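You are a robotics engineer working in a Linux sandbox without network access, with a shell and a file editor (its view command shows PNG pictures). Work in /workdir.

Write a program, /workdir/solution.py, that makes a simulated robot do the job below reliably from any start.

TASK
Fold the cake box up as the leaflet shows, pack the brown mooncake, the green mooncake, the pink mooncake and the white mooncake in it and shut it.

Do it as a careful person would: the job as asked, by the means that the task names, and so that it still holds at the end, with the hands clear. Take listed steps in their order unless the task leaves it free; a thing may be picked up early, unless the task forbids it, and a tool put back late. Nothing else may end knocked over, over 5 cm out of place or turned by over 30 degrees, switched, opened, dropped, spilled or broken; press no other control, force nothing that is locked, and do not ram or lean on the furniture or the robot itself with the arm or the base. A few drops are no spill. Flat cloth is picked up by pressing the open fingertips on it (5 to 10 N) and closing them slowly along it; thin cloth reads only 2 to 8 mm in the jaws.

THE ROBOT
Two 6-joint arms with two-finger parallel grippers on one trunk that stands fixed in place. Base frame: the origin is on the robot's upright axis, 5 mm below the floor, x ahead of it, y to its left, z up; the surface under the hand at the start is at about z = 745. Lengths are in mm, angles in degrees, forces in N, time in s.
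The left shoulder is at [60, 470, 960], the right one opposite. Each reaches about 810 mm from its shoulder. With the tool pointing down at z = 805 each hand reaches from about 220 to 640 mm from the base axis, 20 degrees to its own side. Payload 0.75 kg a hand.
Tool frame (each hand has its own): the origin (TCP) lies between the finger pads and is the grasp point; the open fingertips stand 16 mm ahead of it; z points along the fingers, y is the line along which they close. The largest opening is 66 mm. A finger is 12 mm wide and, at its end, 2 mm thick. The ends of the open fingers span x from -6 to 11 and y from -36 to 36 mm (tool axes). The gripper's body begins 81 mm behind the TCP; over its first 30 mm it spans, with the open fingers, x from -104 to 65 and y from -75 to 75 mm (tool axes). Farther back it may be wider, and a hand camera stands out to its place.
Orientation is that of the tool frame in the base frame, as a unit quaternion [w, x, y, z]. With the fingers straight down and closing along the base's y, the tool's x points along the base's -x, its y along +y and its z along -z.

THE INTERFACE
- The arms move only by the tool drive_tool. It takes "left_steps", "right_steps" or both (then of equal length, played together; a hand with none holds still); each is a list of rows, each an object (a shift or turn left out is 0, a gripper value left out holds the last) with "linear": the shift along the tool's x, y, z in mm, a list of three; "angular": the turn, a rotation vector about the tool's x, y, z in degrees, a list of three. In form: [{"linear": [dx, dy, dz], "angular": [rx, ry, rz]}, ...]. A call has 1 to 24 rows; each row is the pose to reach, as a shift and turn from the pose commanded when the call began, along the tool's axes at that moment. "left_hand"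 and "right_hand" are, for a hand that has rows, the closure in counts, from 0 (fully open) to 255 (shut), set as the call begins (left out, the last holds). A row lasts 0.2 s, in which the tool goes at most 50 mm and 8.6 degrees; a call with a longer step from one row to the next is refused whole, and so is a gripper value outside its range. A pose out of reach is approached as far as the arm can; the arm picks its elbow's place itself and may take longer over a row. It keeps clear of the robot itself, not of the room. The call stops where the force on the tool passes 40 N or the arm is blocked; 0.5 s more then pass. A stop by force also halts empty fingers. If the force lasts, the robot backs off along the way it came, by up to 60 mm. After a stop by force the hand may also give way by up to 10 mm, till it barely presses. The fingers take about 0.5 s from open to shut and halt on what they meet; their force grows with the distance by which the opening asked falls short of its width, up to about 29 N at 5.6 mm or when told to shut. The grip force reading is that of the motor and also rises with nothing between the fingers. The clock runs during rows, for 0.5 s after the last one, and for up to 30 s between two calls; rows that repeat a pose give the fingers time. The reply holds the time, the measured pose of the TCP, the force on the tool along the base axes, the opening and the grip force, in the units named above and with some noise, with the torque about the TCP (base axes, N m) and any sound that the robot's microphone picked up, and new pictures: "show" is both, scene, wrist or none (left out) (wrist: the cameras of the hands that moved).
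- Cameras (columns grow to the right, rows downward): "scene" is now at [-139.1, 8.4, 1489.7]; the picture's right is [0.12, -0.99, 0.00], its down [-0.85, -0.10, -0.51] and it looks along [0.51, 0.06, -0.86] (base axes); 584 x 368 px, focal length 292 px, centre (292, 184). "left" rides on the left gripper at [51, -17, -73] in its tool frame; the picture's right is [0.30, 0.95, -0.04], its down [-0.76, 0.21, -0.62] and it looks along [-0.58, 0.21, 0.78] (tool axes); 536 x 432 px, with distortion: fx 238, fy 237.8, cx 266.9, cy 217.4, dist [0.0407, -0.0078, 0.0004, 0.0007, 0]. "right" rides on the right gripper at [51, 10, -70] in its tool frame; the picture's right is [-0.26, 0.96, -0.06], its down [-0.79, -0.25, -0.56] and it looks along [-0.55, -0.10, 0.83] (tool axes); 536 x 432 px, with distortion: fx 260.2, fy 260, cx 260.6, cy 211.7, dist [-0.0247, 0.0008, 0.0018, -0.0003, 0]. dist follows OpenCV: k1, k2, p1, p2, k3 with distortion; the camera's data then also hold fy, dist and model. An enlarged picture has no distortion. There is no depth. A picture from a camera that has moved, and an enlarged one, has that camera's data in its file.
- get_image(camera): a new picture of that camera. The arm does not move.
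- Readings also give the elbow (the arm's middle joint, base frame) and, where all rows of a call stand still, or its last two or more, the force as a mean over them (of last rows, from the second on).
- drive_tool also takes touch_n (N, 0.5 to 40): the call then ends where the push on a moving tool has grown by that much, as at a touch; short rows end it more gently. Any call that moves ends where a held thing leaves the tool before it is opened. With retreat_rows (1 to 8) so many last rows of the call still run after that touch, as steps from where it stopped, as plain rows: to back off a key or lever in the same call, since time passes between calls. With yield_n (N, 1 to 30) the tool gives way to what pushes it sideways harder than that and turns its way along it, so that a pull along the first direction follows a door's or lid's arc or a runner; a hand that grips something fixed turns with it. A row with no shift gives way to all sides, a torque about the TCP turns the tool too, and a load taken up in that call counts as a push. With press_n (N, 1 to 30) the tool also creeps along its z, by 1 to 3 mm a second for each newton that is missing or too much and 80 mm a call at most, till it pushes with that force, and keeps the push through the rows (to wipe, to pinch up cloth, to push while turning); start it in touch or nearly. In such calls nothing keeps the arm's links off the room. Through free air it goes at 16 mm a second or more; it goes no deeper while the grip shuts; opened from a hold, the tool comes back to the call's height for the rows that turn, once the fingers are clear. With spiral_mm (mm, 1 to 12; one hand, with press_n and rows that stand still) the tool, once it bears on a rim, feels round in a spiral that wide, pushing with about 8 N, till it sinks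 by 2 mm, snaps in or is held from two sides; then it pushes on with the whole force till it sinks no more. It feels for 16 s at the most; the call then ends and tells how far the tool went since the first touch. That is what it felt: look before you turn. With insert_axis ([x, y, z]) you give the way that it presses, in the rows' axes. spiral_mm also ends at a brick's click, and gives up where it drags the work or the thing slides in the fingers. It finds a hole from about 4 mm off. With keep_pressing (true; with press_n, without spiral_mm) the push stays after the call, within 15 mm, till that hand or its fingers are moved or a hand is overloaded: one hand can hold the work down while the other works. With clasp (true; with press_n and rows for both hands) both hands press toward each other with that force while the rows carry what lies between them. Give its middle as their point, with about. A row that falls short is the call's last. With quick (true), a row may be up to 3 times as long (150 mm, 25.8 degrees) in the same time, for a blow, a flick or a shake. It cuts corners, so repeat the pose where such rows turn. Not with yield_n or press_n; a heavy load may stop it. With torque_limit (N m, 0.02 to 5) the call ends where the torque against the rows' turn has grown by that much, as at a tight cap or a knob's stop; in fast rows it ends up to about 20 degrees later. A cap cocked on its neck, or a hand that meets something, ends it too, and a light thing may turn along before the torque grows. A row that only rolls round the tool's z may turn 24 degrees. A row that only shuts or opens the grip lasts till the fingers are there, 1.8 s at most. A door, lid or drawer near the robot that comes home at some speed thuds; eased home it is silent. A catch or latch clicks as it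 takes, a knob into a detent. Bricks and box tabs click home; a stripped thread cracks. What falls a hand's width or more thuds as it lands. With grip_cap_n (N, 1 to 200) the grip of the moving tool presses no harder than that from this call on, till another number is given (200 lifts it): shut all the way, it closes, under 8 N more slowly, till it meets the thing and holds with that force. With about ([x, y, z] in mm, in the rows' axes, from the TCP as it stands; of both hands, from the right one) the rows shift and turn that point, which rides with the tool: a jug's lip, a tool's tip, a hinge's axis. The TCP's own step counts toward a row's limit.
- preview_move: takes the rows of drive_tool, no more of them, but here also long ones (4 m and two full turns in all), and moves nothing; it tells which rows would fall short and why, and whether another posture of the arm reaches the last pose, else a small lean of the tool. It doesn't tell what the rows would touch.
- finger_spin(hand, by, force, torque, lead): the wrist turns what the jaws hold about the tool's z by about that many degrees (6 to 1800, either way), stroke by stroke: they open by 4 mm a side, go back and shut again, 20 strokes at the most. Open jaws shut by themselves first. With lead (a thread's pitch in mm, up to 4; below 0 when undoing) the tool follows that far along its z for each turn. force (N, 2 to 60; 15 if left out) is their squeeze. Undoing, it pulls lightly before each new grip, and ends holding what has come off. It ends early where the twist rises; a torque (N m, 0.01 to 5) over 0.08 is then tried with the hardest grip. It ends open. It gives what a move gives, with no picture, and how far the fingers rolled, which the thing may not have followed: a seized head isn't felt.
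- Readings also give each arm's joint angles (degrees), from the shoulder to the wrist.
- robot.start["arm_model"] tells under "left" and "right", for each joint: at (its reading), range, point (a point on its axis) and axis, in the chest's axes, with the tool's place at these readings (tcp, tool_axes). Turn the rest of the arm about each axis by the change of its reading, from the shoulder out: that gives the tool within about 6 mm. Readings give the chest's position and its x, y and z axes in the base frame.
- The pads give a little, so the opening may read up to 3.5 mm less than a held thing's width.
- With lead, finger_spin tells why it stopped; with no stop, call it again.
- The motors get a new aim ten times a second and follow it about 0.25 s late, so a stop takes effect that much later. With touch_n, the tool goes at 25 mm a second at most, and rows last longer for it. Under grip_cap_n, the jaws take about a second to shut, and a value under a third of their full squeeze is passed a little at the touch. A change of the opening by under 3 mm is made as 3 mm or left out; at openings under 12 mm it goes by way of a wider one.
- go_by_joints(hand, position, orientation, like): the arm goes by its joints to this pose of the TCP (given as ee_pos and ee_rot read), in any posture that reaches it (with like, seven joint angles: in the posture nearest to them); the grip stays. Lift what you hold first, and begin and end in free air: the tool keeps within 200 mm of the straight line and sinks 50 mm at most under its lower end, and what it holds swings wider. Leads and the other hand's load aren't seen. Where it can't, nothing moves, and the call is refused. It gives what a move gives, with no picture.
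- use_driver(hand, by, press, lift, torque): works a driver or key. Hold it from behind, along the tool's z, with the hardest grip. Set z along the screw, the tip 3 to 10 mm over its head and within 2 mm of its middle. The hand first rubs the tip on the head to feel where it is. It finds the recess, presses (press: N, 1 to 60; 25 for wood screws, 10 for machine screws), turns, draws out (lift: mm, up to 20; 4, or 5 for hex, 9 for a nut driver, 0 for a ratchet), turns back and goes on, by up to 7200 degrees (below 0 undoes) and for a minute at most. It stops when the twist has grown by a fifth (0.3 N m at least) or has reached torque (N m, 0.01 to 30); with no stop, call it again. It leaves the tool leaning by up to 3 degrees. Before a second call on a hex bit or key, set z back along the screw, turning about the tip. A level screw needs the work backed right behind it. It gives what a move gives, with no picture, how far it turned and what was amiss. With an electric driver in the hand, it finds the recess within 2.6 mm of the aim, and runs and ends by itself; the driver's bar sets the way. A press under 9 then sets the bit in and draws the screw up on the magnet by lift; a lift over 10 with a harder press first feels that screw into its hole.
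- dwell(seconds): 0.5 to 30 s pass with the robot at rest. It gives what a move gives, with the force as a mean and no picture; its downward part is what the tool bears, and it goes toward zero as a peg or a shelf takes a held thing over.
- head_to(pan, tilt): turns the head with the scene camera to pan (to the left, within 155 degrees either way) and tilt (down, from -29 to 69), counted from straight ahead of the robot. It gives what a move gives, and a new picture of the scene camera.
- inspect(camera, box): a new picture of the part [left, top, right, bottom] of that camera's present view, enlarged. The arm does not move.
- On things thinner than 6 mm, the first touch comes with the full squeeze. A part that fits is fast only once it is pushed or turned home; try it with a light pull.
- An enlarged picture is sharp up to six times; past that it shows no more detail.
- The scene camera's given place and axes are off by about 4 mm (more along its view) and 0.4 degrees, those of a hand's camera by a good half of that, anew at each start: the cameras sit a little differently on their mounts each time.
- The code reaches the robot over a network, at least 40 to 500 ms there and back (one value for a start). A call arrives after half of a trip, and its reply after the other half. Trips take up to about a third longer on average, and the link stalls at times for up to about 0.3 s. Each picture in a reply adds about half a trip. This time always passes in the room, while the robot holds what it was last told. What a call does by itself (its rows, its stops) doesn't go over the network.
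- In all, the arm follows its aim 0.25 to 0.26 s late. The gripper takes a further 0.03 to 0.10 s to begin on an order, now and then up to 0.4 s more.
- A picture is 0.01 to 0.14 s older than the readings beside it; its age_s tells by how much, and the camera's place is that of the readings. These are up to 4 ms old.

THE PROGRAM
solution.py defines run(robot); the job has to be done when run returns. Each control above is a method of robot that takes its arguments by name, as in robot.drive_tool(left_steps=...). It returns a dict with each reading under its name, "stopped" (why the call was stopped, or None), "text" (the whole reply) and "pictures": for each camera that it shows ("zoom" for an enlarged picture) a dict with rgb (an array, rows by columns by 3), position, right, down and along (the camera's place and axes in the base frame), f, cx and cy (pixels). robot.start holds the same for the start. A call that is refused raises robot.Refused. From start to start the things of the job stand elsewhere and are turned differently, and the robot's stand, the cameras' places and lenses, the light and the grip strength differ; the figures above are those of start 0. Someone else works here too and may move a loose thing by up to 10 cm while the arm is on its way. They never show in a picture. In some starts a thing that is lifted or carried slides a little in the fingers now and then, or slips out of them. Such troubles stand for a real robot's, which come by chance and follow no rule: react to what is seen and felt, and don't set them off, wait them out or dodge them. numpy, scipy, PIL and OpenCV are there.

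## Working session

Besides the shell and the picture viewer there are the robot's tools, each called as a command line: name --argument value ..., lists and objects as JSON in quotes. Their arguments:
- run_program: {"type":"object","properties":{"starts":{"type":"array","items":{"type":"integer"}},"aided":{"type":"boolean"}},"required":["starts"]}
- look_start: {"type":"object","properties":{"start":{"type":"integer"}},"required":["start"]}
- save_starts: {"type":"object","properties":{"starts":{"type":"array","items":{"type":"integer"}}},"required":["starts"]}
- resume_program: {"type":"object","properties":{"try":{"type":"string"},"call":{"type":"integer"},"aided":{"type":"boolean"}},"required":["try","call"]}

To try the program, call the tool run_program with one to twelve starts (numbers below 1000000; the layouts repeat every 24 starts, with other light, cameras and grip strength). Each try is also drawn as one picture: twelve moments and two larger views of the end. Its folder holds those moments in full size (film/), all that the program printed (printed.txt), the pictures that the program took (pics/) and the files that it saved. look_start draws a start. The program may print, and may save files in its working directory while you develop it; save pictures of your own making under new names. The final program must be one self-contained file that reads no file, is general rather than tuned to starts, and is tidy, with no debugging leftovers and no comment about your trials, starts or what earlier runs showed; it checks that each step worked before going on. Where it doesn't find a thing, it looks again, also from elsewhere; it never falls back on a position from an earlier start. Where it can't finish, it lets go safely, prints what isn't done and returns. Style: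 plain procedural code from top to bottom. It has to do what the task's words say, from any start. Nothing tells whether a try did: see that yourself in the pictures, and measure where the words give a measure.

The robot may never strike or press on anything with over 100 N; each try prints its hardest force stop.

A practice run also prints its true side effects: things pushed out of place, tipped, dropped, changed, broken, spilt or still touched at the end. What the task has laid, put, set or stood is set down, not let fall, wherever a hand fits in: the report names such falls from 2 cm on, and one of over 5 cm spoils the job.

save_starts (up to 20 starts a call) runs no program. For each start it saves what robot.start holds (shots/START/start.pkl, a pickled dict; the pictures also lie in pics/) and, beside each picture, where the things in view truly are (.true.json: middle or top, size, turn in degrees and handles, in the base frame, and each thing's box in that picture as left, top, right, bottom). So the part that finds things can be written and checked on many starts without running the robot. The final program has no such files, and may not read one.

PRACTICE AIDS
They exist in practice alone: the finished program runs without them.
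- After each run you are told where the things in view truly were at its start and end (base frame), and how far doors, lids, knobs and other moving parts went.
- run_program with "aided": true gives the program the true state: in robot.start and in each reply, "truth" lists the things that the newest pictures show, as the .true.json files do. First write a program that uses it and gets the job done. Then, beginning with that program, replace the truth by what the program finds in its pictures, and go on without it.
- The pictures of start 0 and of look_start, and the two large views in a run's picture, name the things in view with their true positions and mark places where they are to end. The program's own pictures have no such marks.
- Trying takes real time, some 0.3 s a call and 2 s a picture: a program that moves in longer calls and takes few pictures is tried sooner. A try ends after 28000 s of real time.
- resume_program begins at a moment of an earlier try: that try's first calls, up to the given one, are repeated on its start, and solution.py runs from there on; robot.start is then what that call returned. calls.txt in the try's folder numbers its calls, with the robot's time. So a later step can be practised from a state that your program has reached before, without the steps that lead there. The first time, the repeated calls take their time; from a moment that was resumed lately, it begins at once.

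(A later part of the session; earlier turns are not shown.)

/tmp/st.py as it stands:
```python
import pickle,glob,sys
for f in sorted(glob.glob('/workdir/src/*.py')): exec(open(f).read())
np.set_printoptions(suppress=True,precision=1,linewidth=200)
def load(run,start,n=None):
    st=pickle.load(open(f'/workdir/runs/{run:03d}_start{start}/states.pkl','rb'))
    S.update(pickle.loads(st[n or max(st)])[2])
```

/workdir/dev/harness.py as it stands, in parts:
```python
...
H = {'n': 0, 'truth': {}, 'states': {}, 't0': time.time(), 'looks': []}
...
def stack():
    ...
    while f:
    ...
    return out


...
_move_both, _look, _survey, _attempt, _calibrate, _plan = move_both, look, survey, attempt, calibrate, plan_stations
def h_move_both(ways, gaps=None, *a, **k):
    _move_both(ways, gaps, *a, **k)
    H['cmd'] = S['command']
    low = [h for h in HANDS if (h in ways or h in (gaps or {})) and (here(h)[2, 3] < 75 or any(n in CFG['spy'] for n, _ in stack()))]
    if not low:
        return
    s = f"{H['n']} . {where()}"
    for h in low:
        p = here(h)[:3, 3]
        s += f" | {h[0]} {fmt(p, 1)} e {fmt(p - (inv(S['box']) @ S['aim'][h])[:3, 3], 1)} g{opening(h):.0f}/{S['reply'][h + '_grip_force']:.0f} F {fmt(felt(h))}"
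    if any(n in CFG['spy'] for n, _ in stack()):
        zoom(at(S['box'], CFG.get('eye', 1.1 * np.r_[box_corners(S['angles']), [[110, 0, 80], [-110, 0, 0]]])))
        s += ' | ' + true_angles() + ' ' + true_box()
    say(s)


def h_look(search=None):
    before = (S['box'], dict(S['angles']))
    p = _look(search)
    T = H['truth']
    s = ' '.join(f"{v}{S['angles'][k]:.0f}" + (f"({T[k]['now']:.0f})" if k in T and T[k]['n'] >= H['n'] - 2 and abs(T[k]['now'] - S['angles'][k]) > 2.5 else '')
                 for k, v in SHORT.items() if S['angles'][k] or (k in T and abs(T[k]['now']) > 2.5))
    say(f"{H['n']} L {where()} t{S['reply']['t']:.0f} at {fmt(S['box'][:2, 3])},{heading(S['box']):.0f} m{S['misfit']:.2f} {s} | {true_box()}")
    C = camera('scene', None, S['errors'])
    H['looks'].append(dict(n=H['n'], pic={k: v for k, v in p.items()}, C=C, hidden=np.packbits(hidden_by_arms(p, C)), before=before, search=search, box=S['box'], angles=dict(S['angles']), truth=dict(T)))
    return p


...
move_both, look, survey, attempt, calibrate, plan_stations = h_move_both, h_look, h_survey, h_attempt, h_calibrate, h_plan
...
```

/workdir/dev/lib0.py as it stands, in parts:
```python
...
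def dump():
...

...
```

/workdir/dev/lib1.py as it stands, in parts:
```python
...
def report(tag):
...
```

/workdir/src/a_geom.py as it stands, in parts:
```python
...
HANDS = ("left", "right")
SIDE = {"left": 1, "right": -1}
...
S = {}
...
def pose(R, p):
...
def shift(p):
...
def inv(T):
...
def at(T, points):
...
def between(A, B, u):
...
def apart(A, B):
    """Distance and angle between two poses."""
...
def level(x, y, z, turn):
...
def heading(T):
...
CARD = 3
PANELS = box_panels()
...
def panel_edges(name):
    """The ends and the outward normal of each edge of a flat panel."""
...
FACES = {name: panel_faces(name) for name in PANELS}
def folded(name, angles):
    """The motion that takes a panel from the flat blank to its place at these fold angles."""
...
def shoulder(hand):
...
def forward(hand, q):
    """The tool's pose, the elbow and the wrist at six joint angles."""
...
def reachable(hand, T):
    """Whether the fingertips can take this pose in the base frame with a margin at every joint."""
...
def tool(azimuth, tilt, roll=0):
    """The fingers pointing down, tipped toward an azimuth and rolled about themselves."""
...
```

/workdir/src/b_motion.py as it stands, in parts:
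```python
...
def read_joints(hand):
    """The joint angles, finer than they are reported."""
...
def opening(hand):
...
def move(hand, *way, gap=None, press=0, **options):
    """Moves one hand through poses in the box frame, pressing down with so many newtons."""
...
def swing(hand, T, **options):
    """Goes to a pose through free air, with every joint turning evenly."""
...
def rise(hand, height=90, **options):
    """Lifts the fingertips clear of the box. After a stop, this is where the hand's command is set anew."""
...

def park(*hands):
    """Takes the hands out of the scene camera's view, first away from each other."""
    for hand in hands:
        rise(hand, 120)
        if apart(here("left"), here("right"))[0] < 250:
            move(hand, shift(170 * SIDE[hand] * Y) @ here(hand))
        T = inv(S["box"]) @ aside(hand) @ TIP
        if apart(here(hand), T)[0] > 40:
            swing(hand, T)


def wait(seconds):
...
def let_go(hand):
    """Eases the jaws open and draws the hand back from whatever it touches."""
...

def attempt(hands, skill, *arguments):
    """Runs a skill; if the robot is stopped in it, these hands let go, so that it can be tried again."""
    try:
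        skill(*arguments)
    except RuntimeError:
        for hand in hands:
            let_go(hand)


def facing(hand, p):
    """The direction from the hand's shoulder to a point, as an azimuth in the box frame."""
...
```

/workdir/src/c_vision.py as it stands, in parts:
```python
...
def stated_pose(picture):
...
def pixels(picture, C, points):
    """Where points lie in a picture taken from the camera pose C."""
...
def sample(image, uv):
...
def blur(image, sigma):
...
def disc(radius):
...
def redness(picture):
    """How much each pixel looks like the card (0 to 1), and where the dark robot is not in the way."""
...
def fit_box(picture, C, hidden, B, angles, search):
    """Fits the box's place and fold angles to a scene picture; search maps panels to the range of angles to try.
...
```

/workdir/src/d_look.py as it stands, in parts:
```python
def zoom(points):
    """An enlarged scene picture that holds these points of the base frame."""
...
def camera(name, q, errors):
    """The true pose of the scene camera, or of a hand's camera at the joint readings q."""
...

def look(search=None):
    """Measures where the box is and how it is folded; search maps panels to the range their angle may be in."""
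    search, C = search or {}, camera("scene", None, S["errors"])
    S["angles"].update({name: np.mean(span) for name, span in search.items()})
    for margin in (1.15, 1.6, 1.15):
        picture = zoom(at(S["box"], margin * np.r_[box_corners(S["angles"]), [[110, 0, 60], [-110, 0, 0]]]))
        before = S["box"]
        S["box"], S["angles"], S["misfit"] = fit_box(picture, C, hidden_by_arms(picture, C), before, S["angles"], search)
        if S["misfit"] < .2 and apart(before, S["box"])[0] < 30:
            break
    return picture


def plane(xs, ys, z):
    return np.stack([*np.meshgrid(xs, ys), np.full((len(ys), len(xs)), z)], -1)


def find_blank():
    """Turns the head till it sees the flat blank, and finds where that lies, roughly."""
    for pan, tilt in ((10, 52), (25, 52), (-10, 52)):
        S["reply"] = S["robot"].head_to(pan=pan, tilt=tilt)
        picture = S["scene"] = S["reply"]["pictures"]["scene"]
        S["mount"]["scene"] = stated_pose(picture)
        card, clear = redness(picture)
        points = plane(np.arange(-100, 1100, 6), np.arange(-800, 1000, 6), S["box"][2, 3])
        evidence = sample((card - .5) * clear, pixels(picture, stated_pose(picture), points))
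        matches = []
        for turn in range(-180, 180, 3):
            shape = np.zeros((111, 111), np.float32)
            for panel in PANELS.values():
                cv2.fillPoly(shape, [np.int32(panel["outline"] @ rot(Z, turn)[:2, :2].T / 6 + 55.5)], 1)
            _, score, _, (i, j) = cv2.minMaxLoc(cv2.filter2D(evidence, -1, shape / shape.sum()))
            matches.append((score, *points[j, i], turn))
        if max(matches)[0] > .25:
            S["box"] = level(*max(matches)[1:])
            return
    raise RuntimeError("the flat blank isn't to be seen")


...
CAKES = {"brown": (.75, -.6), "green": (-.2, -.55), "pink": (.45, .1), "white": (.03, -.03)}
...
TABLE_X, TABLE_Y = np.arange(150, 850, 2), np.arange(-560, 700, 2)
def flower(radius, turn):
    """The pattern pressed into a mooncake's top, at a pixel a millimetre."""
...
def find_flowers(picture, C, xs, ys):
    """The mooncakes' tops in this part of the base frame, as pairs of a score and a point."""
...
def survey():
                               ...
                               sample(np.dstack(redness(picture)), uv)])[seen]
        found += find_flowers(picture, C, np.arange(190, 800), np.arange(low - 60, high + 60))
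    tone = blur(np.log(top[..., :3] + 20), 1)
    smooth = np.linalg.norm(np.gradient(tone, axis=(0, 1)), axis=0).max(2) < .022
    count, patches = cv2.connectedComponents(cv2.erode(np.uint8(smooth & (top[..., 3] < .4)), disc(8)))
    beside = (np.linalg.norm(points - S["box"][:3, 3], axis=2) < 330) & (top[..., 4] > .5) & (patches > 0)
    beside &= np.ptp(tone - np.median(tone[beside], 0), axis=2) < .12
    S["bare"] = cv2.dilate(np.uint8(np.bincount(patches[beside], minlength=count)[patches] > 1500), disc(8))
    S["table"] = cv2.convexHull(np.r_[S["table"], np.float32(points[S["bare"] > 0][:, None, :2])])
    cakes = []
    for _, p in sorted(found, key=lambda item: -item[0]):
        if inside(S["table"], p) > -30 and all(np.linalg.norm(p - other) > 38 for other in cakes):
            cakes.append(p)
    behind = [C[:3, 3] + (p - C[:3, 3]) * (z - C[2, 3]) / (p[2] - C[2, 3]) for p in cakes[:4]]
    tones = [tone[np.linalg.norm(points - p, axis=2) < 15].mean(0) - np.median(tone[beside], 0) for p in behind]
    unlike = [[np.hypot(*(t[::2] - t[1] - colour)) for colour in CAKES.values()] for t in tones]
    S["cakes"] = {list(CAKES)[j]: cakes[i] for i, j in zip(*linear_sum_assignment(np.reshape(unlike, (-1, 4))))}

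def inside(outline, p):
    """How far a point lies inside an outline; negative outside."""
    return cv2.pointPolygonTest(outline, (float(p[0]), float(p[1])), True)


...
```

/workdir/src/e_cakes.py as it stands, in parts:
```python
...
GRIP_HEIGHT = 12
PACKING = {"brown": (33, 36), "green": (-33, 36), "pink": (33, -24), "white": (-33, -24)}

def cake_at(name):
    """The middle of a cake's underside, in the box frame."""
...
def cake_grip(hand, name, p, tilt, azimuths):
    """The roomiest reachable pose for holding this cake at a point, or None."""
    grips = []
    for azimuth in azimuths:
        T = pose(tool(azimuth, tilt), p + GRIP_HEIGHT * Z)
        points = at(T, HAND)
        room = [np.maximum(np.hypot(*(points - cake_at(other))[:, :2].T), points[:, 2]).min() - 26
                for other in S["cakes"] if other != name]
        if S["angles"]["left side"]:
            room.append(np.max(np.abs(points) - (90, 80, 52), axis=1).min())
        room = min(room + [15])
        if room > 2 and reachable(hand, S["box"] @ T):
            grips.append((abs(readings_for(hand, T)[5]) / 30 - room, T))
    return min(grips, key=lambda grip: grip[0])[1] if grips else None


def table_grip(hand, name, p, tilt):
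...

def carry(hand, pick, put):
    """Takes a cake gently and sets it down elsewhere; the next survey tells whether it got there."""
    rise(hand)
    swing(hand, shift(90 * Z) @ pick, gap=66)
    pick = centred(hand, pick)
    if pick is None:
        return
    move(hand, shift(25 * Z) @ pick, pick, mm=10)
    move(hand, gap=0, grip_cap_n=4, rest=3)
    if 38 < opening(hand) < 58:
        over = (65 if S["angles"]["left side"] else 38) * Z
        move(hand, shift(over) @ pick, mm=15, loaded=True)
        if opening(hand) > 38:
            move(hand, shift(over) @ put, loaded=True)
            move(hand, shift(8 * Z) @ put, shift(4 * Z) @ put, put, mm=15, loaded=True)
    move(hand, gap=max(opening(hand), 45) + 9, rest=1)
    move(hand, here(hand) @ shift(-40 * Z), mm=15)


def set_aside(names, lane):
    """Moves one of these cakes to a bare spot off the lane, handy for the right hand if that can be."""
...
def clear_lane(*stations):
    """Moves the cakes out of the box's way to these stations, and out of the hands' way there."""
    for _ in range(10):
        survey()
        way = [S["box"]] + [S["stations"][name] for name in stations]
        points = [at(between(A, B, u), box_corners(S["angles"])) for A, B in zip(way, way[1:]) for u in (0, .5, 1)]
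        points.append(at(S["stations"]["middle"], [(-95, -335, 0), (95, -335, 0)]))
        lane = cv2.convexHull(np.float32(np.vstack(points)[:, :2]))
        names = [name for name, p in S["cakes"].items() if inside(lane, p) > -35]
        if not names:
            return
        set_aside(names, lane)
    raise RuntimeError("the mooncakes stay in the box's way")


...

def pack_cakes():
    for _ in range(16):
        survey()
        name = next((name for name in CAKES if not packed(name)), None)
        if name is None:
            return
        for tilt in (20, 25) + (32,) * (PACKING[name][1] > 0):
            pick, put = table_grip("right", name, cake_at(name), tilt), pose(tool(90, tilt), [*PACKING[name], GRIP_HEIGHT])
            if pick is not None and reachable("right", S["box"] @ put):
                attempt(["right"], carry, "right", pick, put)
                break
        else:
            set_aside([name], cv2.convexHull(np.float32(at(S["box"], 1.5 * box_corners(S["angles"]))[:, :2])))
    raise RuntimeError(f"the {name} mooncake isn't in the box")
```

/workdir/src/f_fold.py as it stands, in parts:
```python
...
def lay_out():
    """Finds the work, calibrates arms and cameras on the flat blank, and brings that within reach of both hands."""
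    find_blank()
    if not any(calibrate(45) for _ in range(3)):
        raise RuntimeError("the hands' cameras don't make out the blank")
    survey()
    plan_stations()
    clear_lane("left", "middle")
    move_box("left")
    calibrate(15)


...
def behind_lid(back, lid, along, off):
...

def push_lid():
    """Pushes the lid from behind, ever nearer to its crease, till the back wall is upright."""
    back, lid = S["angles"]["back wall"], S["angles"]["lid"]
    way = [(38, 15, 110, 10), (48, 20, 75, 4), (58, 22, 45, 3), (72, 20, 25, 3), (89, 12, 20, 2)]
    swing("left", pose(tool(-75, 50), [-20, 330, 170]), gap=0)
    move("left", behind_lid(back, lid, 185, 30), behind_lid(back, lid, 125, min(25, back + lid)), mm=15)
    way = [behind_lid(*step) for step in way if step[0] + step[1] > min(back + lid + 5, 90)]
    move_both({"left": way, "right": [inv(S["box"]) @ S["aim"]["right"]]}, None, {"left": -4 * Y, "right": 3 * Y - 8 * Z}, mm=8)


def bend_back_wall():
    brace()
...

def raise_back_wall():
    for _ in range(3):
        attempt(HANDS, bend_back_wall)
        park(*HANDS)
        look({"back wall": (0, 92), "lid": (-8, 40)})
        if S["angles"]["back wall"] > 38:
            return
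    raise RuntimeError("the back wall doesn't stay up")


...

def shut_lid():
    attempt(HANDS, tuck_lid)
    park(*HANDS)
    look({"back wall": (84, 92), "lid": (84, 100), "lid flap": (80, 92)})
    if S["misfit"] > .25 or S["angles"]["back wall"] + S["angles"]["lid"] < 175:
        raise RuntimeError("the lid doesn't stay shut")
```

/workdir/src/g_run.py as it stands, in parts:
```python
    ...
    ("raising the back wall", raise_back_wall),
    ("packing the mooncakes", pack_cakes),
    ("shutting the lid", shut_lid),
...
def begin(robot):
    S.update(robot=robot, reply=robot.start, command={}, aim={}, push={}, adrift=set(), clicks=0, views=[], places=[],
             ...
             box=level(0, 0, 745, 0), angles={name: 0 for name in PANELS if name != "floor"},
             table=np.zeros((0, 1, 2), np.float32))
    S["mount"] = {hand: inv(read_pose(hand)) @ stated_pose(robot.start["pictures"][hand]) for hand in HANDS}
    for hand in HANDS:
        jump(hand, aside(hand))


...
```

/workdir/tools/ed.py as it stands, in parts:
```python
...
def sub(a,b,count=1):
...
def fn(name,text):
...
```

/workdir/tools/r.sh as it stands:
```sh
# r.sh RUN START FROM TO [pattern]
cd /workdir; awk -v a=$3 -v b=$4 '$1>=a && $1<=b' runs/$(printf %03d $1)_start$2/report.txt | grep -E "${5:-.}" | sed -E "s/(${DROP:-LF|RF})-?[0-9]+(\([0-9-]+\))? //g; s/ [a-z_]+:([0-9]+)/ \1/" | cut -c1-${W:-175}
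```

```bash
cd /workdir && cp -r src /tmp/src_056 && cat > /tmp/p.py <<'E'
import sys;sys.path.insert(0,'tools')
from ed import *
fn('hidden_by_arms','''def hiding(picture, C):
    """Where the arms and the cakes may hide the box in a scene picture."""
    balls = [(p - 10 * Z, 32) for p in S["cakes"].values()]
    for hand in HANDS:
        T, elbow, wrist = forward(hand, read_joints(hand))
        links = np.linspace([shoulder(hand), elbow, wrist], [elbow, wrist, at(T, -110 * Z)], 12)
        balls += [(p, 42) for p in links.reshape(-1, 3)]
    hidden = np.zeros(picture["rgb"].shape[:2], np.uint8)
    for p, radius in balls:
        size = radius * picture["f"] / max(at(inv(C), p)[2], 100)
        cv2.circle(hidden, pixels(picture, C, p).astype(int), int(size), 1, -1)
    return hidden
''')
fn('look','''def look(search=None):
    """Measures where the box is and how it is folded; search maps panels to the range their angle may be in.

    If that doesn't explain the picture, the box is sought on the whole table, and then at any fold angles.
    """
    search, C = search or {}, camera("scene", None, S["errors"])
    expected = S["angles"] | {name: np.mean(span) for name, span in search.items()}
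    anyhow = {name: (-24, 112) for name in expected if expected[name]}
    for spans in (search, search, search, anyhow | search, search | anyhow):
        picture = zoom(at(S["box"], 1.15 * np.r_[box_points(expected), [[110, 0, 60], [-110, 0, 0]]]))
        B, angles, S["misfit"] = fit_box(picture, C, hiding(picture, C), S["box"], expected, spans)
        moved = apart(B, S["box"])[0]
        if S["misfit"] < .12 and moved < 30:
            S["box"], S["angles"] = B, angles
            return picture
        if S["misfit"] < .12:
            S["box"] = B
        else:
            locate(S["robot"].get_image(camera="scene")["pictures"]["scene"], C, expected)
    raise RuntimeError("the box doesn't look as it should")
''')
fn('plane','')
sub('''def hiding(''','''def plane(xs, ys, z):
    return np.stack([*np.meshgrid(xs, ys), np.full((len(ys), len(xs)), z)], -1)


def locate(picture, C, angles):
    """Finds roughly where the box lies, folded at these angles, in a whole scene picture; tells whether it did."""
    card, clear = redness(picture)
    middle, eye = S["box"][:3, 3], C[:3, 3]
    points = plane(np.arange(-100, 1100, 6), np.arange(-800, 1000, 6), middle[2])
    evidence = sample((card - .5) * clear, pixels(picture, C, points))
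    matches = []
    for turn in heading(S["box"]) + (np.arange(-45, 46, 3) if any(angles.values()) else np.arange(-180, 180, 3)):
        shape = np.zeros((111, 111), np.float32)
        for name, faces in FACES.items():
            rays = at(level(*middle, turn) @ folded(name, angles), faces[-1][0]) - eye
            outline = eye + rays * (middle[2] - eye[2]) / rays[:, 2:] - middle
            cv2.fillPoly(shape, [np.int32(outline[:, :2] / 6 + 55.5)], 1)
        _, score, _, (i, j) = cv2.minMaxLoc(cv2.filter2D(evidence, -1, shape / shape.sum()))
        matches.append((score, *points[j, i], turn))
    if max(matches)[0] > .25:
        S["box"] = level(*max(matches)[1:])
    return max(matches)[0] > .25


def hiding(''')
fn('find_blank','''def find_blank():
    """Turns the head till it sees the flat blank."""
    for pan, tilt in ((10, 52), (25, 52), (-10, 52)):
        S["reply"] = S["robot"].head_to(pan=pan, tilt=tilt)
        S["scene"] = S["reply"]["pictures"]["scene"]
        S["mount"]["scene"] = stated_pose(S["scene"])
        if locate(S["scene"], S["mount"]["scene"], S["angles"]):
            return
    raise RuntimeError("the flat blank isn't to be seen")
''')
fn('box_corners','''def box_points(angles):
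    """Points along the edges of all panels, in the box frame."""
    return np.vstack([at(folded(name, angles), np.vstack([np.linspace(a, b, 6) for a, b, _ in panel_edges(name)]))
                      for name in PANELS])
''')
sub('box_corners','box_points',None)
fn('survey','''def map_table(pictures, C):
    """Finds the bare part of the table, and its outline, in scene pictures."""
    points = plane(TABLE_X, TABLE_Y, S["box"][2, 3] - CARD)
    top = np.zeros(points.shape[:2] + (5,), np.float32)
    for picture in pictures:
        uv = pixels(picture, C, points)
        seen = sample(np.ones(picture["rgb"].shape[:2]), uv) > .999
        top[seen] = np.dstack([sample(blur(picture["rgb"].astype(np.float32), .7), uv),
                               sample(np.dstack(redness(picture)), uv)])[seen]
    tone = blur(np.log(top[..., :3] + 20), 1)
    smooth = np.linalg.norm(np.gradient(tone, axis=(0, 1)), axis=0).max(2) < .022
    count, patches = cv2.connectedComponents(cv2.erode(np.uint8(smooth & (top[..., 3] < .4)), disc(8)))
    beside = (np.linalg.norm(points - S["box"][:3, 3], axis=2) < 330) & (top[..., 4] > .5) & (patches > 0)
    beside &= np.ptp(tone - np.median(tone[beside], 0), axis=2) < .12
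    S["bare"] = cv2.dilate(np.uint8(np.bincount(patches[beside], minlength=count)[patches] > 1500), disc(8))
    S["table"] = cv2.convexHull(np.r_[S["table"], np.float32(points[S["bare"] > 0][:, None, :2])])


def add_cakes(cakes, picture, C):
    """Adds a picture's cakes to a list of scores, points and colours; keeps the four best that lie apart."""
    tone = np.dstack([np.log(picture["rgb"] + 20.), np.ones(picture["rgb"].shape[:2])])
    table = sample(tone, pixels(picture, C, plane(TABLE_X, TABLE_Y, S["box"][2, 3])))[S["bare"] > 0]
    table = table[table[:, 3] > .999]
    for score, p in find_flowers(picture, C, np.arange(190, 820), np.arange(-540, 700)) if len(table) else ():
        top = sample(tone, pixels(picture, C, p + plane(np.arange(-12, 13), np.arange(-12, 13), 0)))
        red, green, blue, unseen = top.mean((0, 1)) - np.median(table, 0)
        if inside(S["table"], p) > -30 and unseen > -.001:
            cakes.append((score, p, np.array([red - green, blue - green])))
    best = []
    for cake in sorted(cakes, key=lambda cake: -cake[0]):
        if all(np.linalg.norm(cake[1] - other[1]) > 38 for other in best):
            best.append(cake)
    return best[:4]


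def survey():
    """With the arms aside, finds the box, the table and the cakes; the hands' cameras seek those that are missing."""
    park(*HANDS)
    look()
    C, z = camera("scene", None, S["errors"]), S["box"][2, 3]
    pictures = [zoom([(x, y, z) for x in (230, 780) for y in ys]) for ys in ((130, 650), (-440, 200))]
    map_table(pictures, C)
    cakes = []
    for picture in pictures:
        cakes = add_cakes(cakes, picture, C)
    for hand in reversed(HANDS):
        for x, y in ((500, 380), (500, 100), (330, 60), (330, 340)):
            if len(cakes) < len(CAKES):
                T = pose(tool(0, -10), [x, y * SIDE[hand], z + safe_height() + 20])
                swing(hand, inv(S["box"]) @ T, gap=66, rest=1, show="wrist")
                cakes = add_cakes(cakes, S["reply"]["pictures"][hand], camera(hand, read_joints(hand), S["errors"]))
        park(hand)
    unlike = [[np.linalg.norm(cake[2] - colour) for colour in CAKES.values()] for cake in cakes]
    S["cakes"] = {list(CAKES)[j]: cakes[i][1] for i, j in zip(*linear_sum_assignment(np.reshape(unlike, (-1, 4))))}
''')
sub('''def park(*hands):''','''def safe_height():
    return max(120, box_points(S["angles"])[:, 2].max() + 30)


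def park(*hands):''')
sub('''        rise(hand, 120)
        if apart''','''        rise(hand, safe_height())
        if apart''')
sub('''PACKING = {"brown": (33, 36), "green": (-33, 36), "pink": (33, -24), "white": (-33, -24)}''','''SLOTS = np.array([(33, 36, 0), (-33, 36, 0), (33, -24, 0), (-33, -24, 0)])''')
sub('''            room.append(np.max(np.abs(points) - (90, 80, 52), axis=1).min())''','''            from_walls = np.abs(np.max(np.abs(points[:, :2]) - (86.5, 74), axis=1))
            room.append(np.maximum(from_walls - 5, points[:, 2] - 52).min())''')
sub('''        over = (65 if S["angles"]["left side"] else 38) * Z
        move(hand, shift(over) @ pick, mm=15, loaded=True)
        if opening(hand) > 38:
            move(hand, shift(over) @ put, loaded=True)
''','''        way = [over_all(between(pick, put, u)) for u in np.linspace(0, 1, int(apart(pick, put)[0]) // 25 + 2)]
        move(hand, way[0], mm=15, loaded=True)
        if opening(hand) > 38:
            move(hand, *way[1:], loaded=True)
''')
sub('''def carry(hand''','''def over_all(T):
    """A grip raised till the cake in it clears the other cakes and the nearby parts of the box."""
    points = box_points(S["angles"])
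    near = np.linalg.norm(points[:, :2] - T[:2, 3], axis=1) < 80
    return shift((points[near, 2].max(initial=25) + 14) * Z) @ T


def carry(hand''')
fn('packed','''def slots_taken(name):
    return np.linalg.norm(SLOTS - cake_at(name), axis=1) < 52


def packed(name):
    """Whether the cake lies in the box and leaves room for the others."""
    return name in S["cakes"] and np.all(np.abs(cake_at(name)[:2]) < (68, 56)) and slots_taken(name).sum() < 2


def packing_grips(name, slot):
    """The right hand's poses for taking this cake and for setting it in a slot, or None."""
    for tilt in (20, 25):
        pick, put = table_grip("right", name, cake_at(name), tilt), pose(tool(90, tilt), slot + GRIP_HEIGHT * Z)
        if pick is not None and reachable("right", S["box"] @ put):
            return pick, put
    return None


def gather_cakes():
    """Moves the cakes that the right hand can't take for packing, or their neighbours."""
    for _ in range(10):
        survey()
        awkward = [p for name, p in S["cakes"].items() if not packed(name) and not packing_grips(name, SLOTS[0])]
        if not awkward:
            return
        names = [name for name, p in S["cakes"].items() if np.linalg.norm(p - awkward[0]) < 75 and not packed(name)]
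        set_aside(names, hull(at(S["box"], 1.4 * box_points(S["angles"]))))
    raise RuntimeError("a mooncake stays out of reach")
''')
fn('pack_cakes','''def pack_cakes():
    for _ in range(16):
        gather_cakes()
        name = next((name for name in CAKES if not packed(name)), None)
        if name is None:
            return
        if name not in S["cakes"]:
            raise RuntimeError(f"the {name} mooncake isn't to be found")
        crowd = sum((slots_taken(other) for other in S["cakes"] if other != name), np.zeros(len(SLOTS)))
        grips = packing_grips(name, SLOTS[crowd.argmin()])
        if grips and not crowd.min():
            attempt(["right"], carry, "right", *grips)
    raise RuntimeError(f"the {name} mooncake doesn't get into the box")
''')
sub('''def inside(outline, p):''','''def hull(points):
    return cv2.convexHull(np.float32(points[:, :2]))[:, 0]


def inside(outline, p):''')
sub('''cv2.convexHull(np.r_[S["table"], np.float32(points[S["bare"] > 0][:, None, :2])])''','''hull(np.r_[S["table"], points[S["bare"] > 0, :2]])''')
sub('''cv2.convexHull(np.float32(np.vstack(points)[:, :2]))''','''hull(np.vstack(points))''')
sub('''table=np.zeros((0, 1, 2), np.float32))''','''table=np.zeros((0, 2)), cakes={})''')
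fn('push_lid','''def push_lid():
    """Pushes the lid from behind, ever nearer to its crease, till the back wall is upright."""
    steps = [(0, 0, 185, 22), (0, 0, 125, 14), (38, 15, 110, 10), (48, 20, 75, 5), (58, 22, 45, 4), (72, 20, 25, 3),
             (89, 12, 20, 3)]
    way = [behind_lid(max(back, S["angles"]["back wall"]), max(lid, S["angles"]["lid"]), along, off)
           for back, lid, along, off in steps]
    swing("left", pose(way[0][:3, :3], [-20, 330, 190]), gap=0)
    move("left", *way[:2], mm=15)
    move_both({"left": way[2:], "right": [inv(S["box"]) @ S["aim"]["right"]]}, None,
              {"left": -3 * Y, "right": 3 * Y - 8 * Z}, mm=8)
''')
sub('''def raise_back_wall():
''','''def raise_back_wall():
    gather_cakes()
''')
sub('''if S["angles"]["back wall"] > 38:''','''if S["angles"]["back wall"] > 28:''')
fn('shut_lid','''def shut_lid():
    for _ in range(4):
        done = attempt(HANDS, tuck_lid)
        S["angles"].update({"back wall": 89, "lid": 92} if done else {"back wall": 45, "lid": 45})
        park(*HANDS)
        wait(3)
        look({"back wall": (20, 92), "lid": (0, 100), "lid flap": (40, 96)})
        if S["angles"]["back wall"] + S["angles"]["lid"] > 177:
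            return
    raise RuntimeError("the lid doesn't stay shut")
''')
fn('attempt','''def attempt(hands, skill, *arguments):
    """Runs a skill and tells whether it ran through; if not, these hands let go, so that it can be tried again."""
    try:
        skill(*arguments)
        return True
    except RuntimeError:
        for hand in hands:
            let_go(hand)
        return False
''')
E
python3 /tmp/p.py && sed -i 's/box_corners/box_points/g; s/hidden_by_arms/hiding/g' dev/harness.py tools/lk.py && python3 tools/b.py && python3 tools/lint.py | tail -3; cat /tmp/u4.py
```

```text
1608 lines
unused name in run
never used: {'panel_faces', 'run', 'flower'}
long lines [553, 697, 748, 946, 1096, 1124, 1201, 1222, 1449, 1482, 1509, 1525, 1531, 1542, 1544, 1546, 1553, 1569, 1578]
exec(open('/tmp/common.py').read())
for s in (14,13):
    for l in pickle.load(open(f'/workdir/runs/053_start{s}/looks.pkl','rb')):
        if not l['search']: continue
        k=list(l['search'])[0]
        if 'side' in k and l['truth'][k]['now']>75: l['search']={q:((76 if l['truth'][k]['now']>83 else 50,104) if q==k else (-20,4)) for q in l['search']}
        B,a=l['before'];a.update({k:np.mean(v) for k,v in l['search'].items()})
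        t=time.time()
        B2,a2,m=fit_box(l['pic'],l['C'],np.unpackbits(l['hidden']).reshape(368,584),B,a,l['search'])
        T=l['truth']
        print(s,l['n'],'%.1fs %.2f'%(time.time()-t,m),' '.join(f"{k} {a2[k]:.0f}({T[k]['now']:.0f}{'' if T[k]['n']==l['n'] else '?'})" for k in l['search']))
```

```bash
cd /workdir && python3 - <<'E'
p='dev/harness.py';s=open(p).read()
s=s.replace("""    _plan()
""","""    _plan()
    if 'leaflet' in H['truth']:
        c = np.array(H['truth']['leaflet']['centre'])
        cv2.imwrite('leaflet.png', zoom([c + [0, 150, 90], c - [0, 150, 110]])['rgb'][..., ::-1])
""")
open(p,'w').write(s)
E
python3 tools/b.py last=0
```

```text
1613 lines
```

run_program --starts '[19]' --aided true

```text
start 19: the program ran to its end; ended at 309 s after 134 calls; force stops 0; side effects: none; picture: runs/057_start19/film.png
truly, at the start (base frame, mm): cake box middle [444.0, 140.0, 735.0], turned -22.0 degrees; brown mooncake middle [321.0, -91.0, 747.0], turned 128.0 degrees; cake box inside top [445.0, 141.0, 736.0], turned -22.0 degrees; green mooncake middle [432.0, -260.0, 747.0], turned 152.0 degrees; pink mooncake middle [500.0, -95.0, 747.0], turned -105.0 degrees; white mooncake middle [281.0, -142.0, 747.0], turned -46.0 degrees; cake box inner wall middle [384.0, -8.0, 735.0], turned to -0.0 degrees (shut 90.0, open 0.0); cake box left front ear middle [302.0, 87.0, 735.0], turned to -0.0 degrees (shut 90.0, open 0.0); cake box right front ear middle [509.0, 2.0, 735.0], turned to -0.0 degrees (shut 90.0, open 0.0); cake box wall top middle [395.0, 18.0, 735.0], turned to -0.0 degrees (shut 90.0, open 0.0); cake box front wall middle [406.0, 45.0, 735.0], turned to -0.0 degrees (shut 90.0, open 0.0); cake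 box left side middle [341.0, 182.0, 735.0], turned to -0.0 degrees (shut 90.0, open 0.0); cake box left back ear middle [380.0, 276.0, 735.0], turned to 0.0 degrees (shut 90.0, open 0.0); cake box back wall middle [483.0, 234.0, 735.0], turned to -0.0 degrees (shut 90.0, open 0.0); cake box right side middle [548.0, 97.0, 735.0], turned to -0.0 degrees (shut 90.0, open 0.0)
truly, at the end (base frame, mm): cake box middle [444.0, 140.0, 735.0], turned -22.0 degrees; brown mooncake middle [582.0, -196.0, 747.0], turned 150.0 degrees; cake box inside top [445.0, 141.0, 736.0], turned -22.0 degrees; green mooncake middle [549.0, -274.0, 747.0], turned -175.0 degrees; pink mooncake middle [581.0, -356.0, 747.0], turned -123.0 degrees; white mooncake middle [659.0, -420.0, 747.0], turned -55.0 degrees; cake box left lid wing middle [428.0, 365.0, 735.0], turned to 0.0 degrees (shut 90.0, open 0.0); cake box left back ear middle [380.0, 276.0, 735.0], turned to 0.0 degrees (shut 90.0, open 0.0); cake box lid flap middle [555.0, 409.0, 735.0], turned to 0.0 degrees (shut 90.0, open 0.0); cake box lid middle [520.0, 324.0, 735.0], turned to 0.0 degrees (shut 90.0, open 0.0); cake box back wall middle [483.0, 234.0, 735.0], turned to -0.0 degrees (shut 90.0, open 0.0); cake box right front ear middle [509.0, 2.0, 735.0], turned to -0.0 degrees (shut 90.0, open 0.0); cake box left side middle [341.0, 182.0, 735.0], turned to -0.0 degrees (shut 90.0, open 0.0)
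truly, parts that move: cake box inner wall turns from 90 (shut) to 0 (open) degrees: -0 at the start, -0 to -0 on the way, -0 at the end; cake box left front ear turns from 90 (shut) to 0 (open) degrees: -0 at the start, -0 to -0 on the way, -0 at the end; cake box right front ear turns from 90 (shut) to 0 (open) degrees: -0 at the start, -0 to -0 on the way, -0 at the end; cake box wall top turns from 90 (shut) to 0 (open) degrees: -0 at the start, -0 to -0 on the way, -0 at the end; cake box front wall turns from 90 (shut) to 0 (open) degrees: -0 at the start, -0 to -0 on the way, -0 at the end; cake box left side turns from 90 (shut) to 0 (open) degrees: -0 at the start, -0 to -0 on the way, -0 at the end; cake box left back ear turns from 90 (shut) to 0 (open) degrees: 0 at the start, 0 to 0 on the way, 0 at the end; cake box back wall turns from 90 (shut) to 0 (open) degrees: -0 at the start, -0 to -0 on the way, -0 at the end
FAILED 134 RuntimeError("the mooncakes stay in the box's way")
```

```bash
cd /workdir && W=150 sh tools/r.sh 57 19 0 900 ' [SLCP] |!!'; W=150 sh tools/r.sh 57 19 82 104
```

```text
4 L 711 t6 at 440,139,-22 m0.04  | box 3,3,-10 y-0 t0
28 L 723 t90 at 440,139,-22 m0.04  | box 3,3,-10 y-0 t0
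28 C True [10, 10, 2] -0.4,-0.2,-0.1,-0.2,3.2,-0.8 1.0,-0.0,0.0,-1.3,-1.3,2.2 z 735.8 736.5
29 L 822 t90 at 440,141,-22 m0.02  | box 4,-0,-1 y-0 t0
31 S brown 319,-90(-2,1) green 433,-259(1,1) pink 499,-93(-1,2) white 279,-142(-2,0)
31 P left 400,160 middle 385,-20
32 L 822 t90 at 440,142,-22 m0.02  | box 4,-0,-1 y-0 t0
34 S brown 319,-90(-2,1) green 433,-259(1,1) pink 499,-93(-1,2) white 279,-142(-2,0)
46 L 822 t130 at 440,142,-22 m0.02  | box 4,-0,-1 y-0 t0
48 S brown 319,-90(-2,1) green 551,-272(2,2) pink 499,-93(-1,2) white 279,-142(-2,0)
60 L 822 t159 at 440,142,-22 m0.02  | box 4,-0,-1 y-0 t0
62 S pink 585,-355(4,1) brown 319,-90(-2,1) green 551,-272(2,2) white 279,-142(-2,0)
74 L 822 t188 at 440,142,-22 m0.02  | box 4,-0,-1 y-0 t0
76 S pink 585,-355(4,1) brown 583,-194(1,2) green 551,-272(2,2) white 279,-142(-2,0)
81 L 822 t202 at 440,142,-22 m0.02  | box 4,-0,-1 y-0 t0
83 S pink 585,-355(4,1) brown 583,-194(1,2) green 551,-272(2,2) white 279,-142(-2,0)
88 !! 927 stopped in row 3 (right hand): the held thing left the tool; the commanded pose is now the measured one
88 !! attempt failed carry stopped in row 3 (right hand): the held thing left the tool; the commanded pose 
95 L 822 t230 at 440,142,-22 m0.02  | box 4,-0,-1 y-0 t0
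97 S pink 585,-355(4,1) brown 583,-194(1,2) green 551,-272(2,2) white 281,-138(-2,0)
102 L 822 t243 at 440,141,-22 m0.02  | box 4,-0,-1 y-0 t0
104 S pink 585,-355(4,1) brown 583,-194(1,2) green 551,-272(2,2) white 281,-138(-2,0)
109 L 822 t256 at 440,142,-22 m0.02  | box 4,-0,-1 y-0 t0
111 S brown 583,-194(1,2) pink 585,-355(4,1) green 551,-272(2,2) white 281,-138(-2,0)
116 L 822 t270 at 440,142,-22 m0.02  | box 4,-0,-1 y-0 t0
118 S pink 585,-355(4,1) brown 583,-194(1,2) green 551,-272(2,2) white 281,-138(-2,0)
123 L 822 t284 at 440,142,-22 m0.02  | box 4,-0,-1 y-0 t0
125 S pink 585,-355(4,1) brown 583,-194(1,2) green 551,-272(2,2) white 281,-138(-2,0)
134 !! FAILED the mooncakes stay in the box's way
83 S pink 585,-355(4,1) brown 583,-194(1,2) green 551,-272(2,2) white 279,-142(-2,0)
85 . 896 | r -46.4,-321.7,58.8 e -1.4,1.5,-0.2 g66/0 F -0,0,-4
86 . 923 | r -46.9,-321.6,9.1 e -1.4,0.7,0.1 g66/0 F -0,-1,-8
87 . 924 | r -46.3,-321.5,8.2 e -0.9,0.7,-0.8 g47/4 F -0,-0,-4
88 !! 927 stopped in row 3 (right hand): the held thing left the tool; the commanded pose is now the measured one
88 !! attempt failed carry stopped in row 3 (right hand): the held thing left the tool; the commanded pose 
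89 . 400 | r -49.1,-323.3,53.3 e 0.5,-0.3,-1.2 g23/0 F 0,0,1
95 L 822 t230 at 440,142,-22 m0.02  | box 4,-0,-1 y-0 t0
97 S pink 585,-355(4,1) brown 583,-194(1,2) green 551,-272(2,2) white 281,-138(-2,0)
99 . 896 | r -45.0,-317.8,59.6 e -0.4,0.9,0.6 g66/0 F -0,-0,-0
102 L 822 t243 at 440,141,-22 m0.02  | box 4,-0,-1 y-0 t0
104 S pink 585,-355(4,1) brown 583,-194(1,2) green 551,-272(2,2) white 281,-138(-2,0)
```

View /workdir/runs/057_start19/leaflet.png

```text
The path /workdir/runs/057_start19/leaflet.png does not exist. Please provide a valid path.
```

```bash
cd /workdir && ls runs/057_start19/pics | grep right.png | tail -12 | tr '\n' ' '; F=$(ls runs/057_start19/pics/*right.png | tail -8 | sed -n '1p;2p;3p;4p;7p;8p'); python3 tools/mont.py 3 .8 $F
```

```text
035_right.png 036_right.png 049_right.png 067_right.png 084_right.png 100_right.png 109_right.png 125_right.png 133_right.png 141_right.png 148_right.png 156_right.png 
```

View /tmp/a.png

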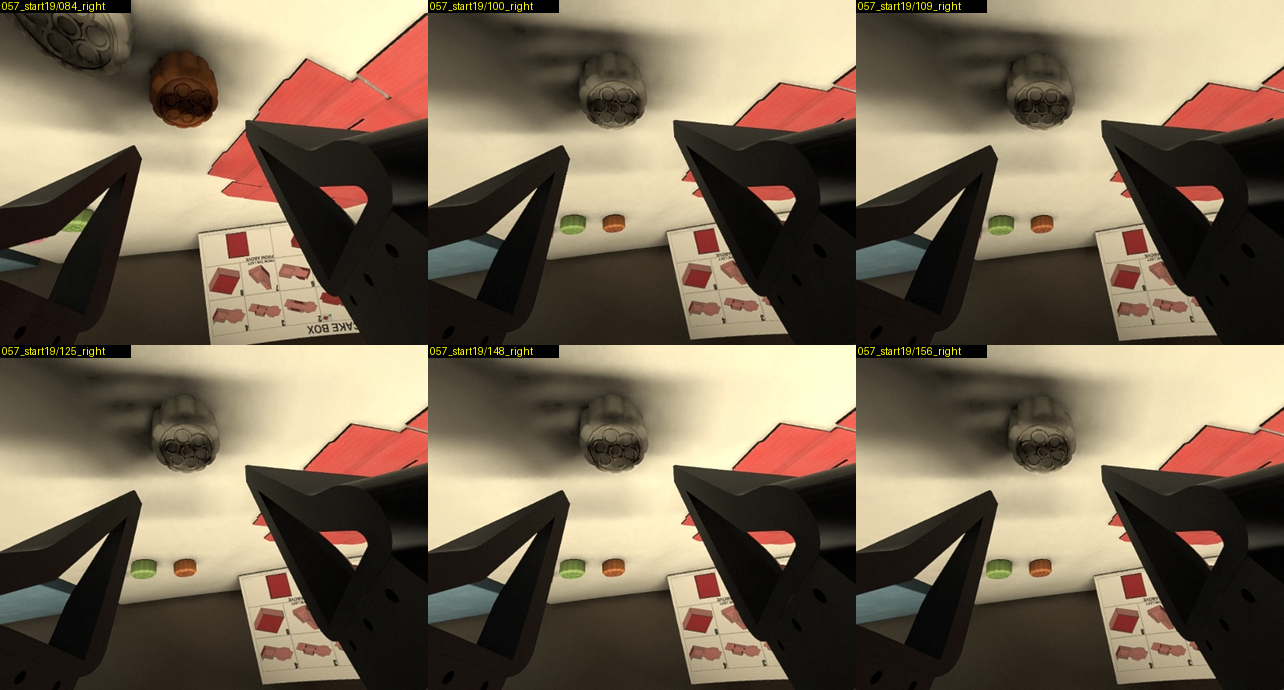

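```bash
cd /workdir && cat > /tmp/v2.py <<'E'
exec(open('/tmp/st.py').read())
import json,time
from PIL import Image
def pic(f):
    d=json.load(open(f+'.json')); d['rgb']=np.array(Image.open(f+'.png').convert('RGB')); return d
S['box']=level(0,0,735.8,0)
ims=[]
for n in ('036','049','067','084','100','109','125','148','156'):
    p=pic(f'runs/057_start19/pics/{n}_right');C=stated_pose(p)
    d=C[:3,:3]@[(230-p['cx'])/p['f'],(125-p['cy'])/p['f'],1];c=C[:3,3]+d*(758.8-C[2,3])/d[2]
    points=plane(*(c[:2,None]+np.arange(-42,43)),758.8)
    out=[]
    for pre,sg,gain in ((0,.6,.06),(1,.6,.06),(1,.9,.03)):
        g=np.log(p['rgb'].mean(2)+20)
        if pre: g=blur(g,pre)
        grey=blur(sample(g,pixels(p,C,points)),sg)
        lines=np.tanh((grey-blur(grey,2))/gain)+np.float32(.01)
        out.append(np.array([max(cv2.matchTemplate(lines,flower(r,t),cv2.TM_CCORR_NORMED).max() for t in range(0,60,10)) for r in (19.5,21,22.5,24,25.5,27)])*100)
        if not pre: ims.append(np.vstack([(grey-grey.min())/np.ptp(grey),lines/2+.5]))
    print(n,*[o.round().astype(int) for o in out])
cv2.imwrite('/tmp/a.png',cv2.resize(np.hstack(ims)*255,None,fx=2,fy=2))
E
python3 /tmp/v2.py
```

```text
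036 [20 18 19 18 16 14] [21 17 20 17 16 15] [21 17 21 17 16 15]
049 [17 21 41 30 20 19] [18 24 42 31 22 20] [17 23 38 29 22 19]
067 [17 24 48 43 24 21] [18 26 49 46 25 21] [19 25 47 45 26 20]
084 [18 20 47 44 21 23] [19 23 47 43 22 23] [18 26 45 40 21 22]
100 [14 17 27 24 17 16] [16 17 27 25 17 15] [17 17 26 24 16 15]
109 [15 19 28 24 18 17] [16 19 27 25 18 16] [18 18 23 24 17 15]
125 [18 21 26 26 17 18] [19 23 28 26 16 18] [19 23 26 25 16 18]
148 [15 19 25 25 20 17] [16 21 26 26 19 17] [15 20 24 25 19 16]
156 [15 17 30 24 18 16] [15 17 30 25 18 15] [14 17 26 24 18 15][ WARN:0@1.308] global loadsave.cpp:1063 imwrite_ Unsupported depth image for selected encoder is fallbacked to CV_8U.
```

View /tmp/a.png

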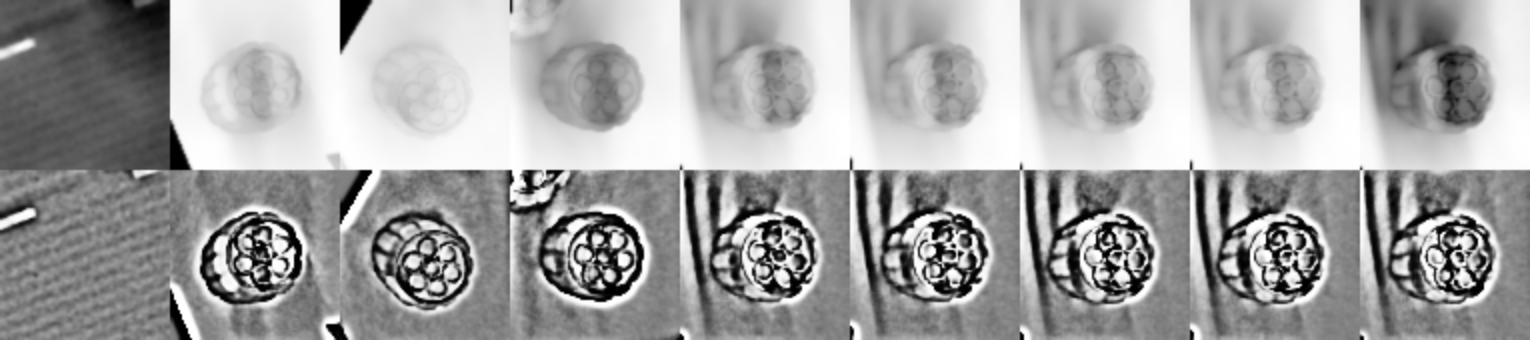

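```bash
cd /workdir && cat > /tmp/v3.py <<'E'
exec(open('/tmp/st.py').read())
import json,time,re,os
from PIL import Image
def pic(f):
    d=json.load(open(f+'.json')); d['rgb']=np.array(Image.open(f+'.png').convert('RGB')); return d
D=[]
for run in sorted(glob.glob('runs/05*')):
    if not os.path.exists(run+'/report.txt'): continue
    m=re.search(r' C True.* z ([\d.]+)',open(run+'/report.txt').read())
    z=float(m.group(1)) if m else 744.
    ns=0
    for f in sorted(glob.glob(run+'/pics/*.json')):
        d=json.load(open(f))
        if 'position' not in d: continue
        if 'zoom' in f:
            C=stated_pose(d); v=C[:3,:3]@[(292-d['cx'])/d['f'],(184-d['cy'])/d['f'],1];c=C[:3,3]+v*(z-C[2,3])/v[2]
            if c[1]>-100 or d['f']>750: continue
            ns+=1
            if ns not in (1,5,6): continue
            pts=plane(np.arange(190,820),np.arange(-540,300),z+23)
        elif 'scene' not in f and d['position'][2]<z+150:
            C=stated_pose(d); v=C[:3,:3]@[(230+70*('left' in f)-d['cx'])/d['f'],(125-d['cy'])/d['f'],1];c=C[:3,3]+v*(z+23-C[2,3])/v[2]
            pts=plane(*(c[:2,None]+np.arange(-100,101)),z+23)
        else: continue
        p=pic(f[:-5])
        D.append((f,sample(np.log(p['rgb'].mean(2)+20),pixels(p,C,pts))))
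pickle.dump(D,open('/tmp/fl.pkl','wb'));print(len(D),sum('zoom' in f for f,_ in D))
E
python3 /tmp/v3.py; cat > /tmp/v4.py <<'E'
exec(open('/tmp/st.py').read())
D=pickle.load(open('/tmp/fl.pkl','rb'))
def tmpl(radius,turn,w,wl,sg):
    k=(np.arange(-22,23)+1j*np.arange(-22,23)[:,None])/radius+1e-6
    rings=[(0,.76),(0,.14)]+[(.43*np.exp(1j*np.radians(turn+a)),.2) for a in range(0,360,60)]
    t=sum(np.exp(-(abs(k-c)-r)**2*radius**2/sg)*((k-c)/abs(k-c))**2 for c,r in rings)
    return np.float32(np.dstack([wl*flower(radius,turn),w*t.real,w*t.imag]))
def feat(g,w,wl,eps):
    grey=blur(g,.6)
    lines=np.tanh((grey-blur(grey,2))/.06)+.01
    gy,gx=np.gradient(grey);z=(gx+1j*gy)**2;z=z/(abs(z)+eps**2)
    return np.float32(np.dstack([wl*lines+1e-3,w*blur(z.real,.8),w*blur(z.imag,.8)]))
def peaks(F,T,n):
    sc=np.max([cv2.matchTemplate(F,t,cv2.TM_CCORR_NORMED) for t in T],0);o=[]
    for _ in range(n):
        _,b,_,ij=cv2.minMaxLoc(sc);o.append(b);cv2.circle(sc,ij,40,0,-1)
    return o
for w,wl,sg,eps in ((0,1,3,.02),(1,0,3,.02),(1,.6,3,.02),(1,.6,3,.01)):
    T=[tmpl(r,t,w,wl*2,sg) for r in (22.5,24,25.5,27) for t in range(0,60,10)]
    Hs=np.array([peaks(feat(g,w,wl,eps),T,2) for f,g in D if 'zoom' not in f])
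    Zs=np.array([peaks(feat(g,w,wl,eps),T,5) for f,g in D if 'zoom' in f])
    print(w,wl,sg,eps);print(' hand',np.sort(Hs[:,0]*100).astype(int)[:16],'false',np.sort(Hs[:,1]*100).astype(int)[-12:])
    print(' zoom hist',dict(zip(range(12,72,4),np.histogram(Zs*100,range(12,76,4))[0].tolist())))
E
time python3 /tmp/v4.py
```

```text
79 23
0 1 3 0.02
 hand [18 18 18 18 18 18 18 19 19 19 19 19 20 20 21 22] false [19 19 20 20 20 21 21 21 21 21 22 52]
 zoom hist {12: 0, 16: 0, 20: 3, 24: 18, 28: 1, 32: 3, 36: 0, 40: 0, 44: 0, 48: 4, 52: 17, 56: 12, 60: 16, 64: 22, 68: 19}
1 0 3 0.02
 hand [26 28 28 28 28 29 29 30 30 30 30 30 31 32 32 32] false [30 30 31 31 32 33 36 36 37 37 37 53]
 zoom hist {12: 0, 16: 0, 20: 0, 24: 3, 28: 17, 32: 2, 36: 0, 40: 11, 44: 13, 48: 17, 52: 17, 56: 23, 60: 12, 64: 0, 68: 0}
1 0.6 3 0.02
 hand [22 22 22 23 23 24 24 24 24 24 25 25 26 26 26 26] false [24 24 24 25 25 26 26 28 28 30 30 52]
 zoom hist {12: 0, 16: 0, 20: 13, 24: 9, 28: 0, 32: 3, 36: 1, 40: 4, 44: 16, 48: 16, 52: 23, 56: 24, 60: 6, 64: 0, 68: 0}
1 0.6 3 0.01
 hand [22 23 23 23 24 24 24 24 24 24 24 25 25 26 26 26] false [24 24 24 24 25 26 26 27 29 30 31 51]
 zoom hist {12: 0, 16: 0, 20: 10, 24: 11, 28: 2, 32: 2, 36: 0, 40: 8, 44: 14, 48: 21, 52: 19, 56: 22, 60: 6, 64: 0, 68: 0}
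real	2m56.953s
user	2m36.230s
sys	0m18.069s
```

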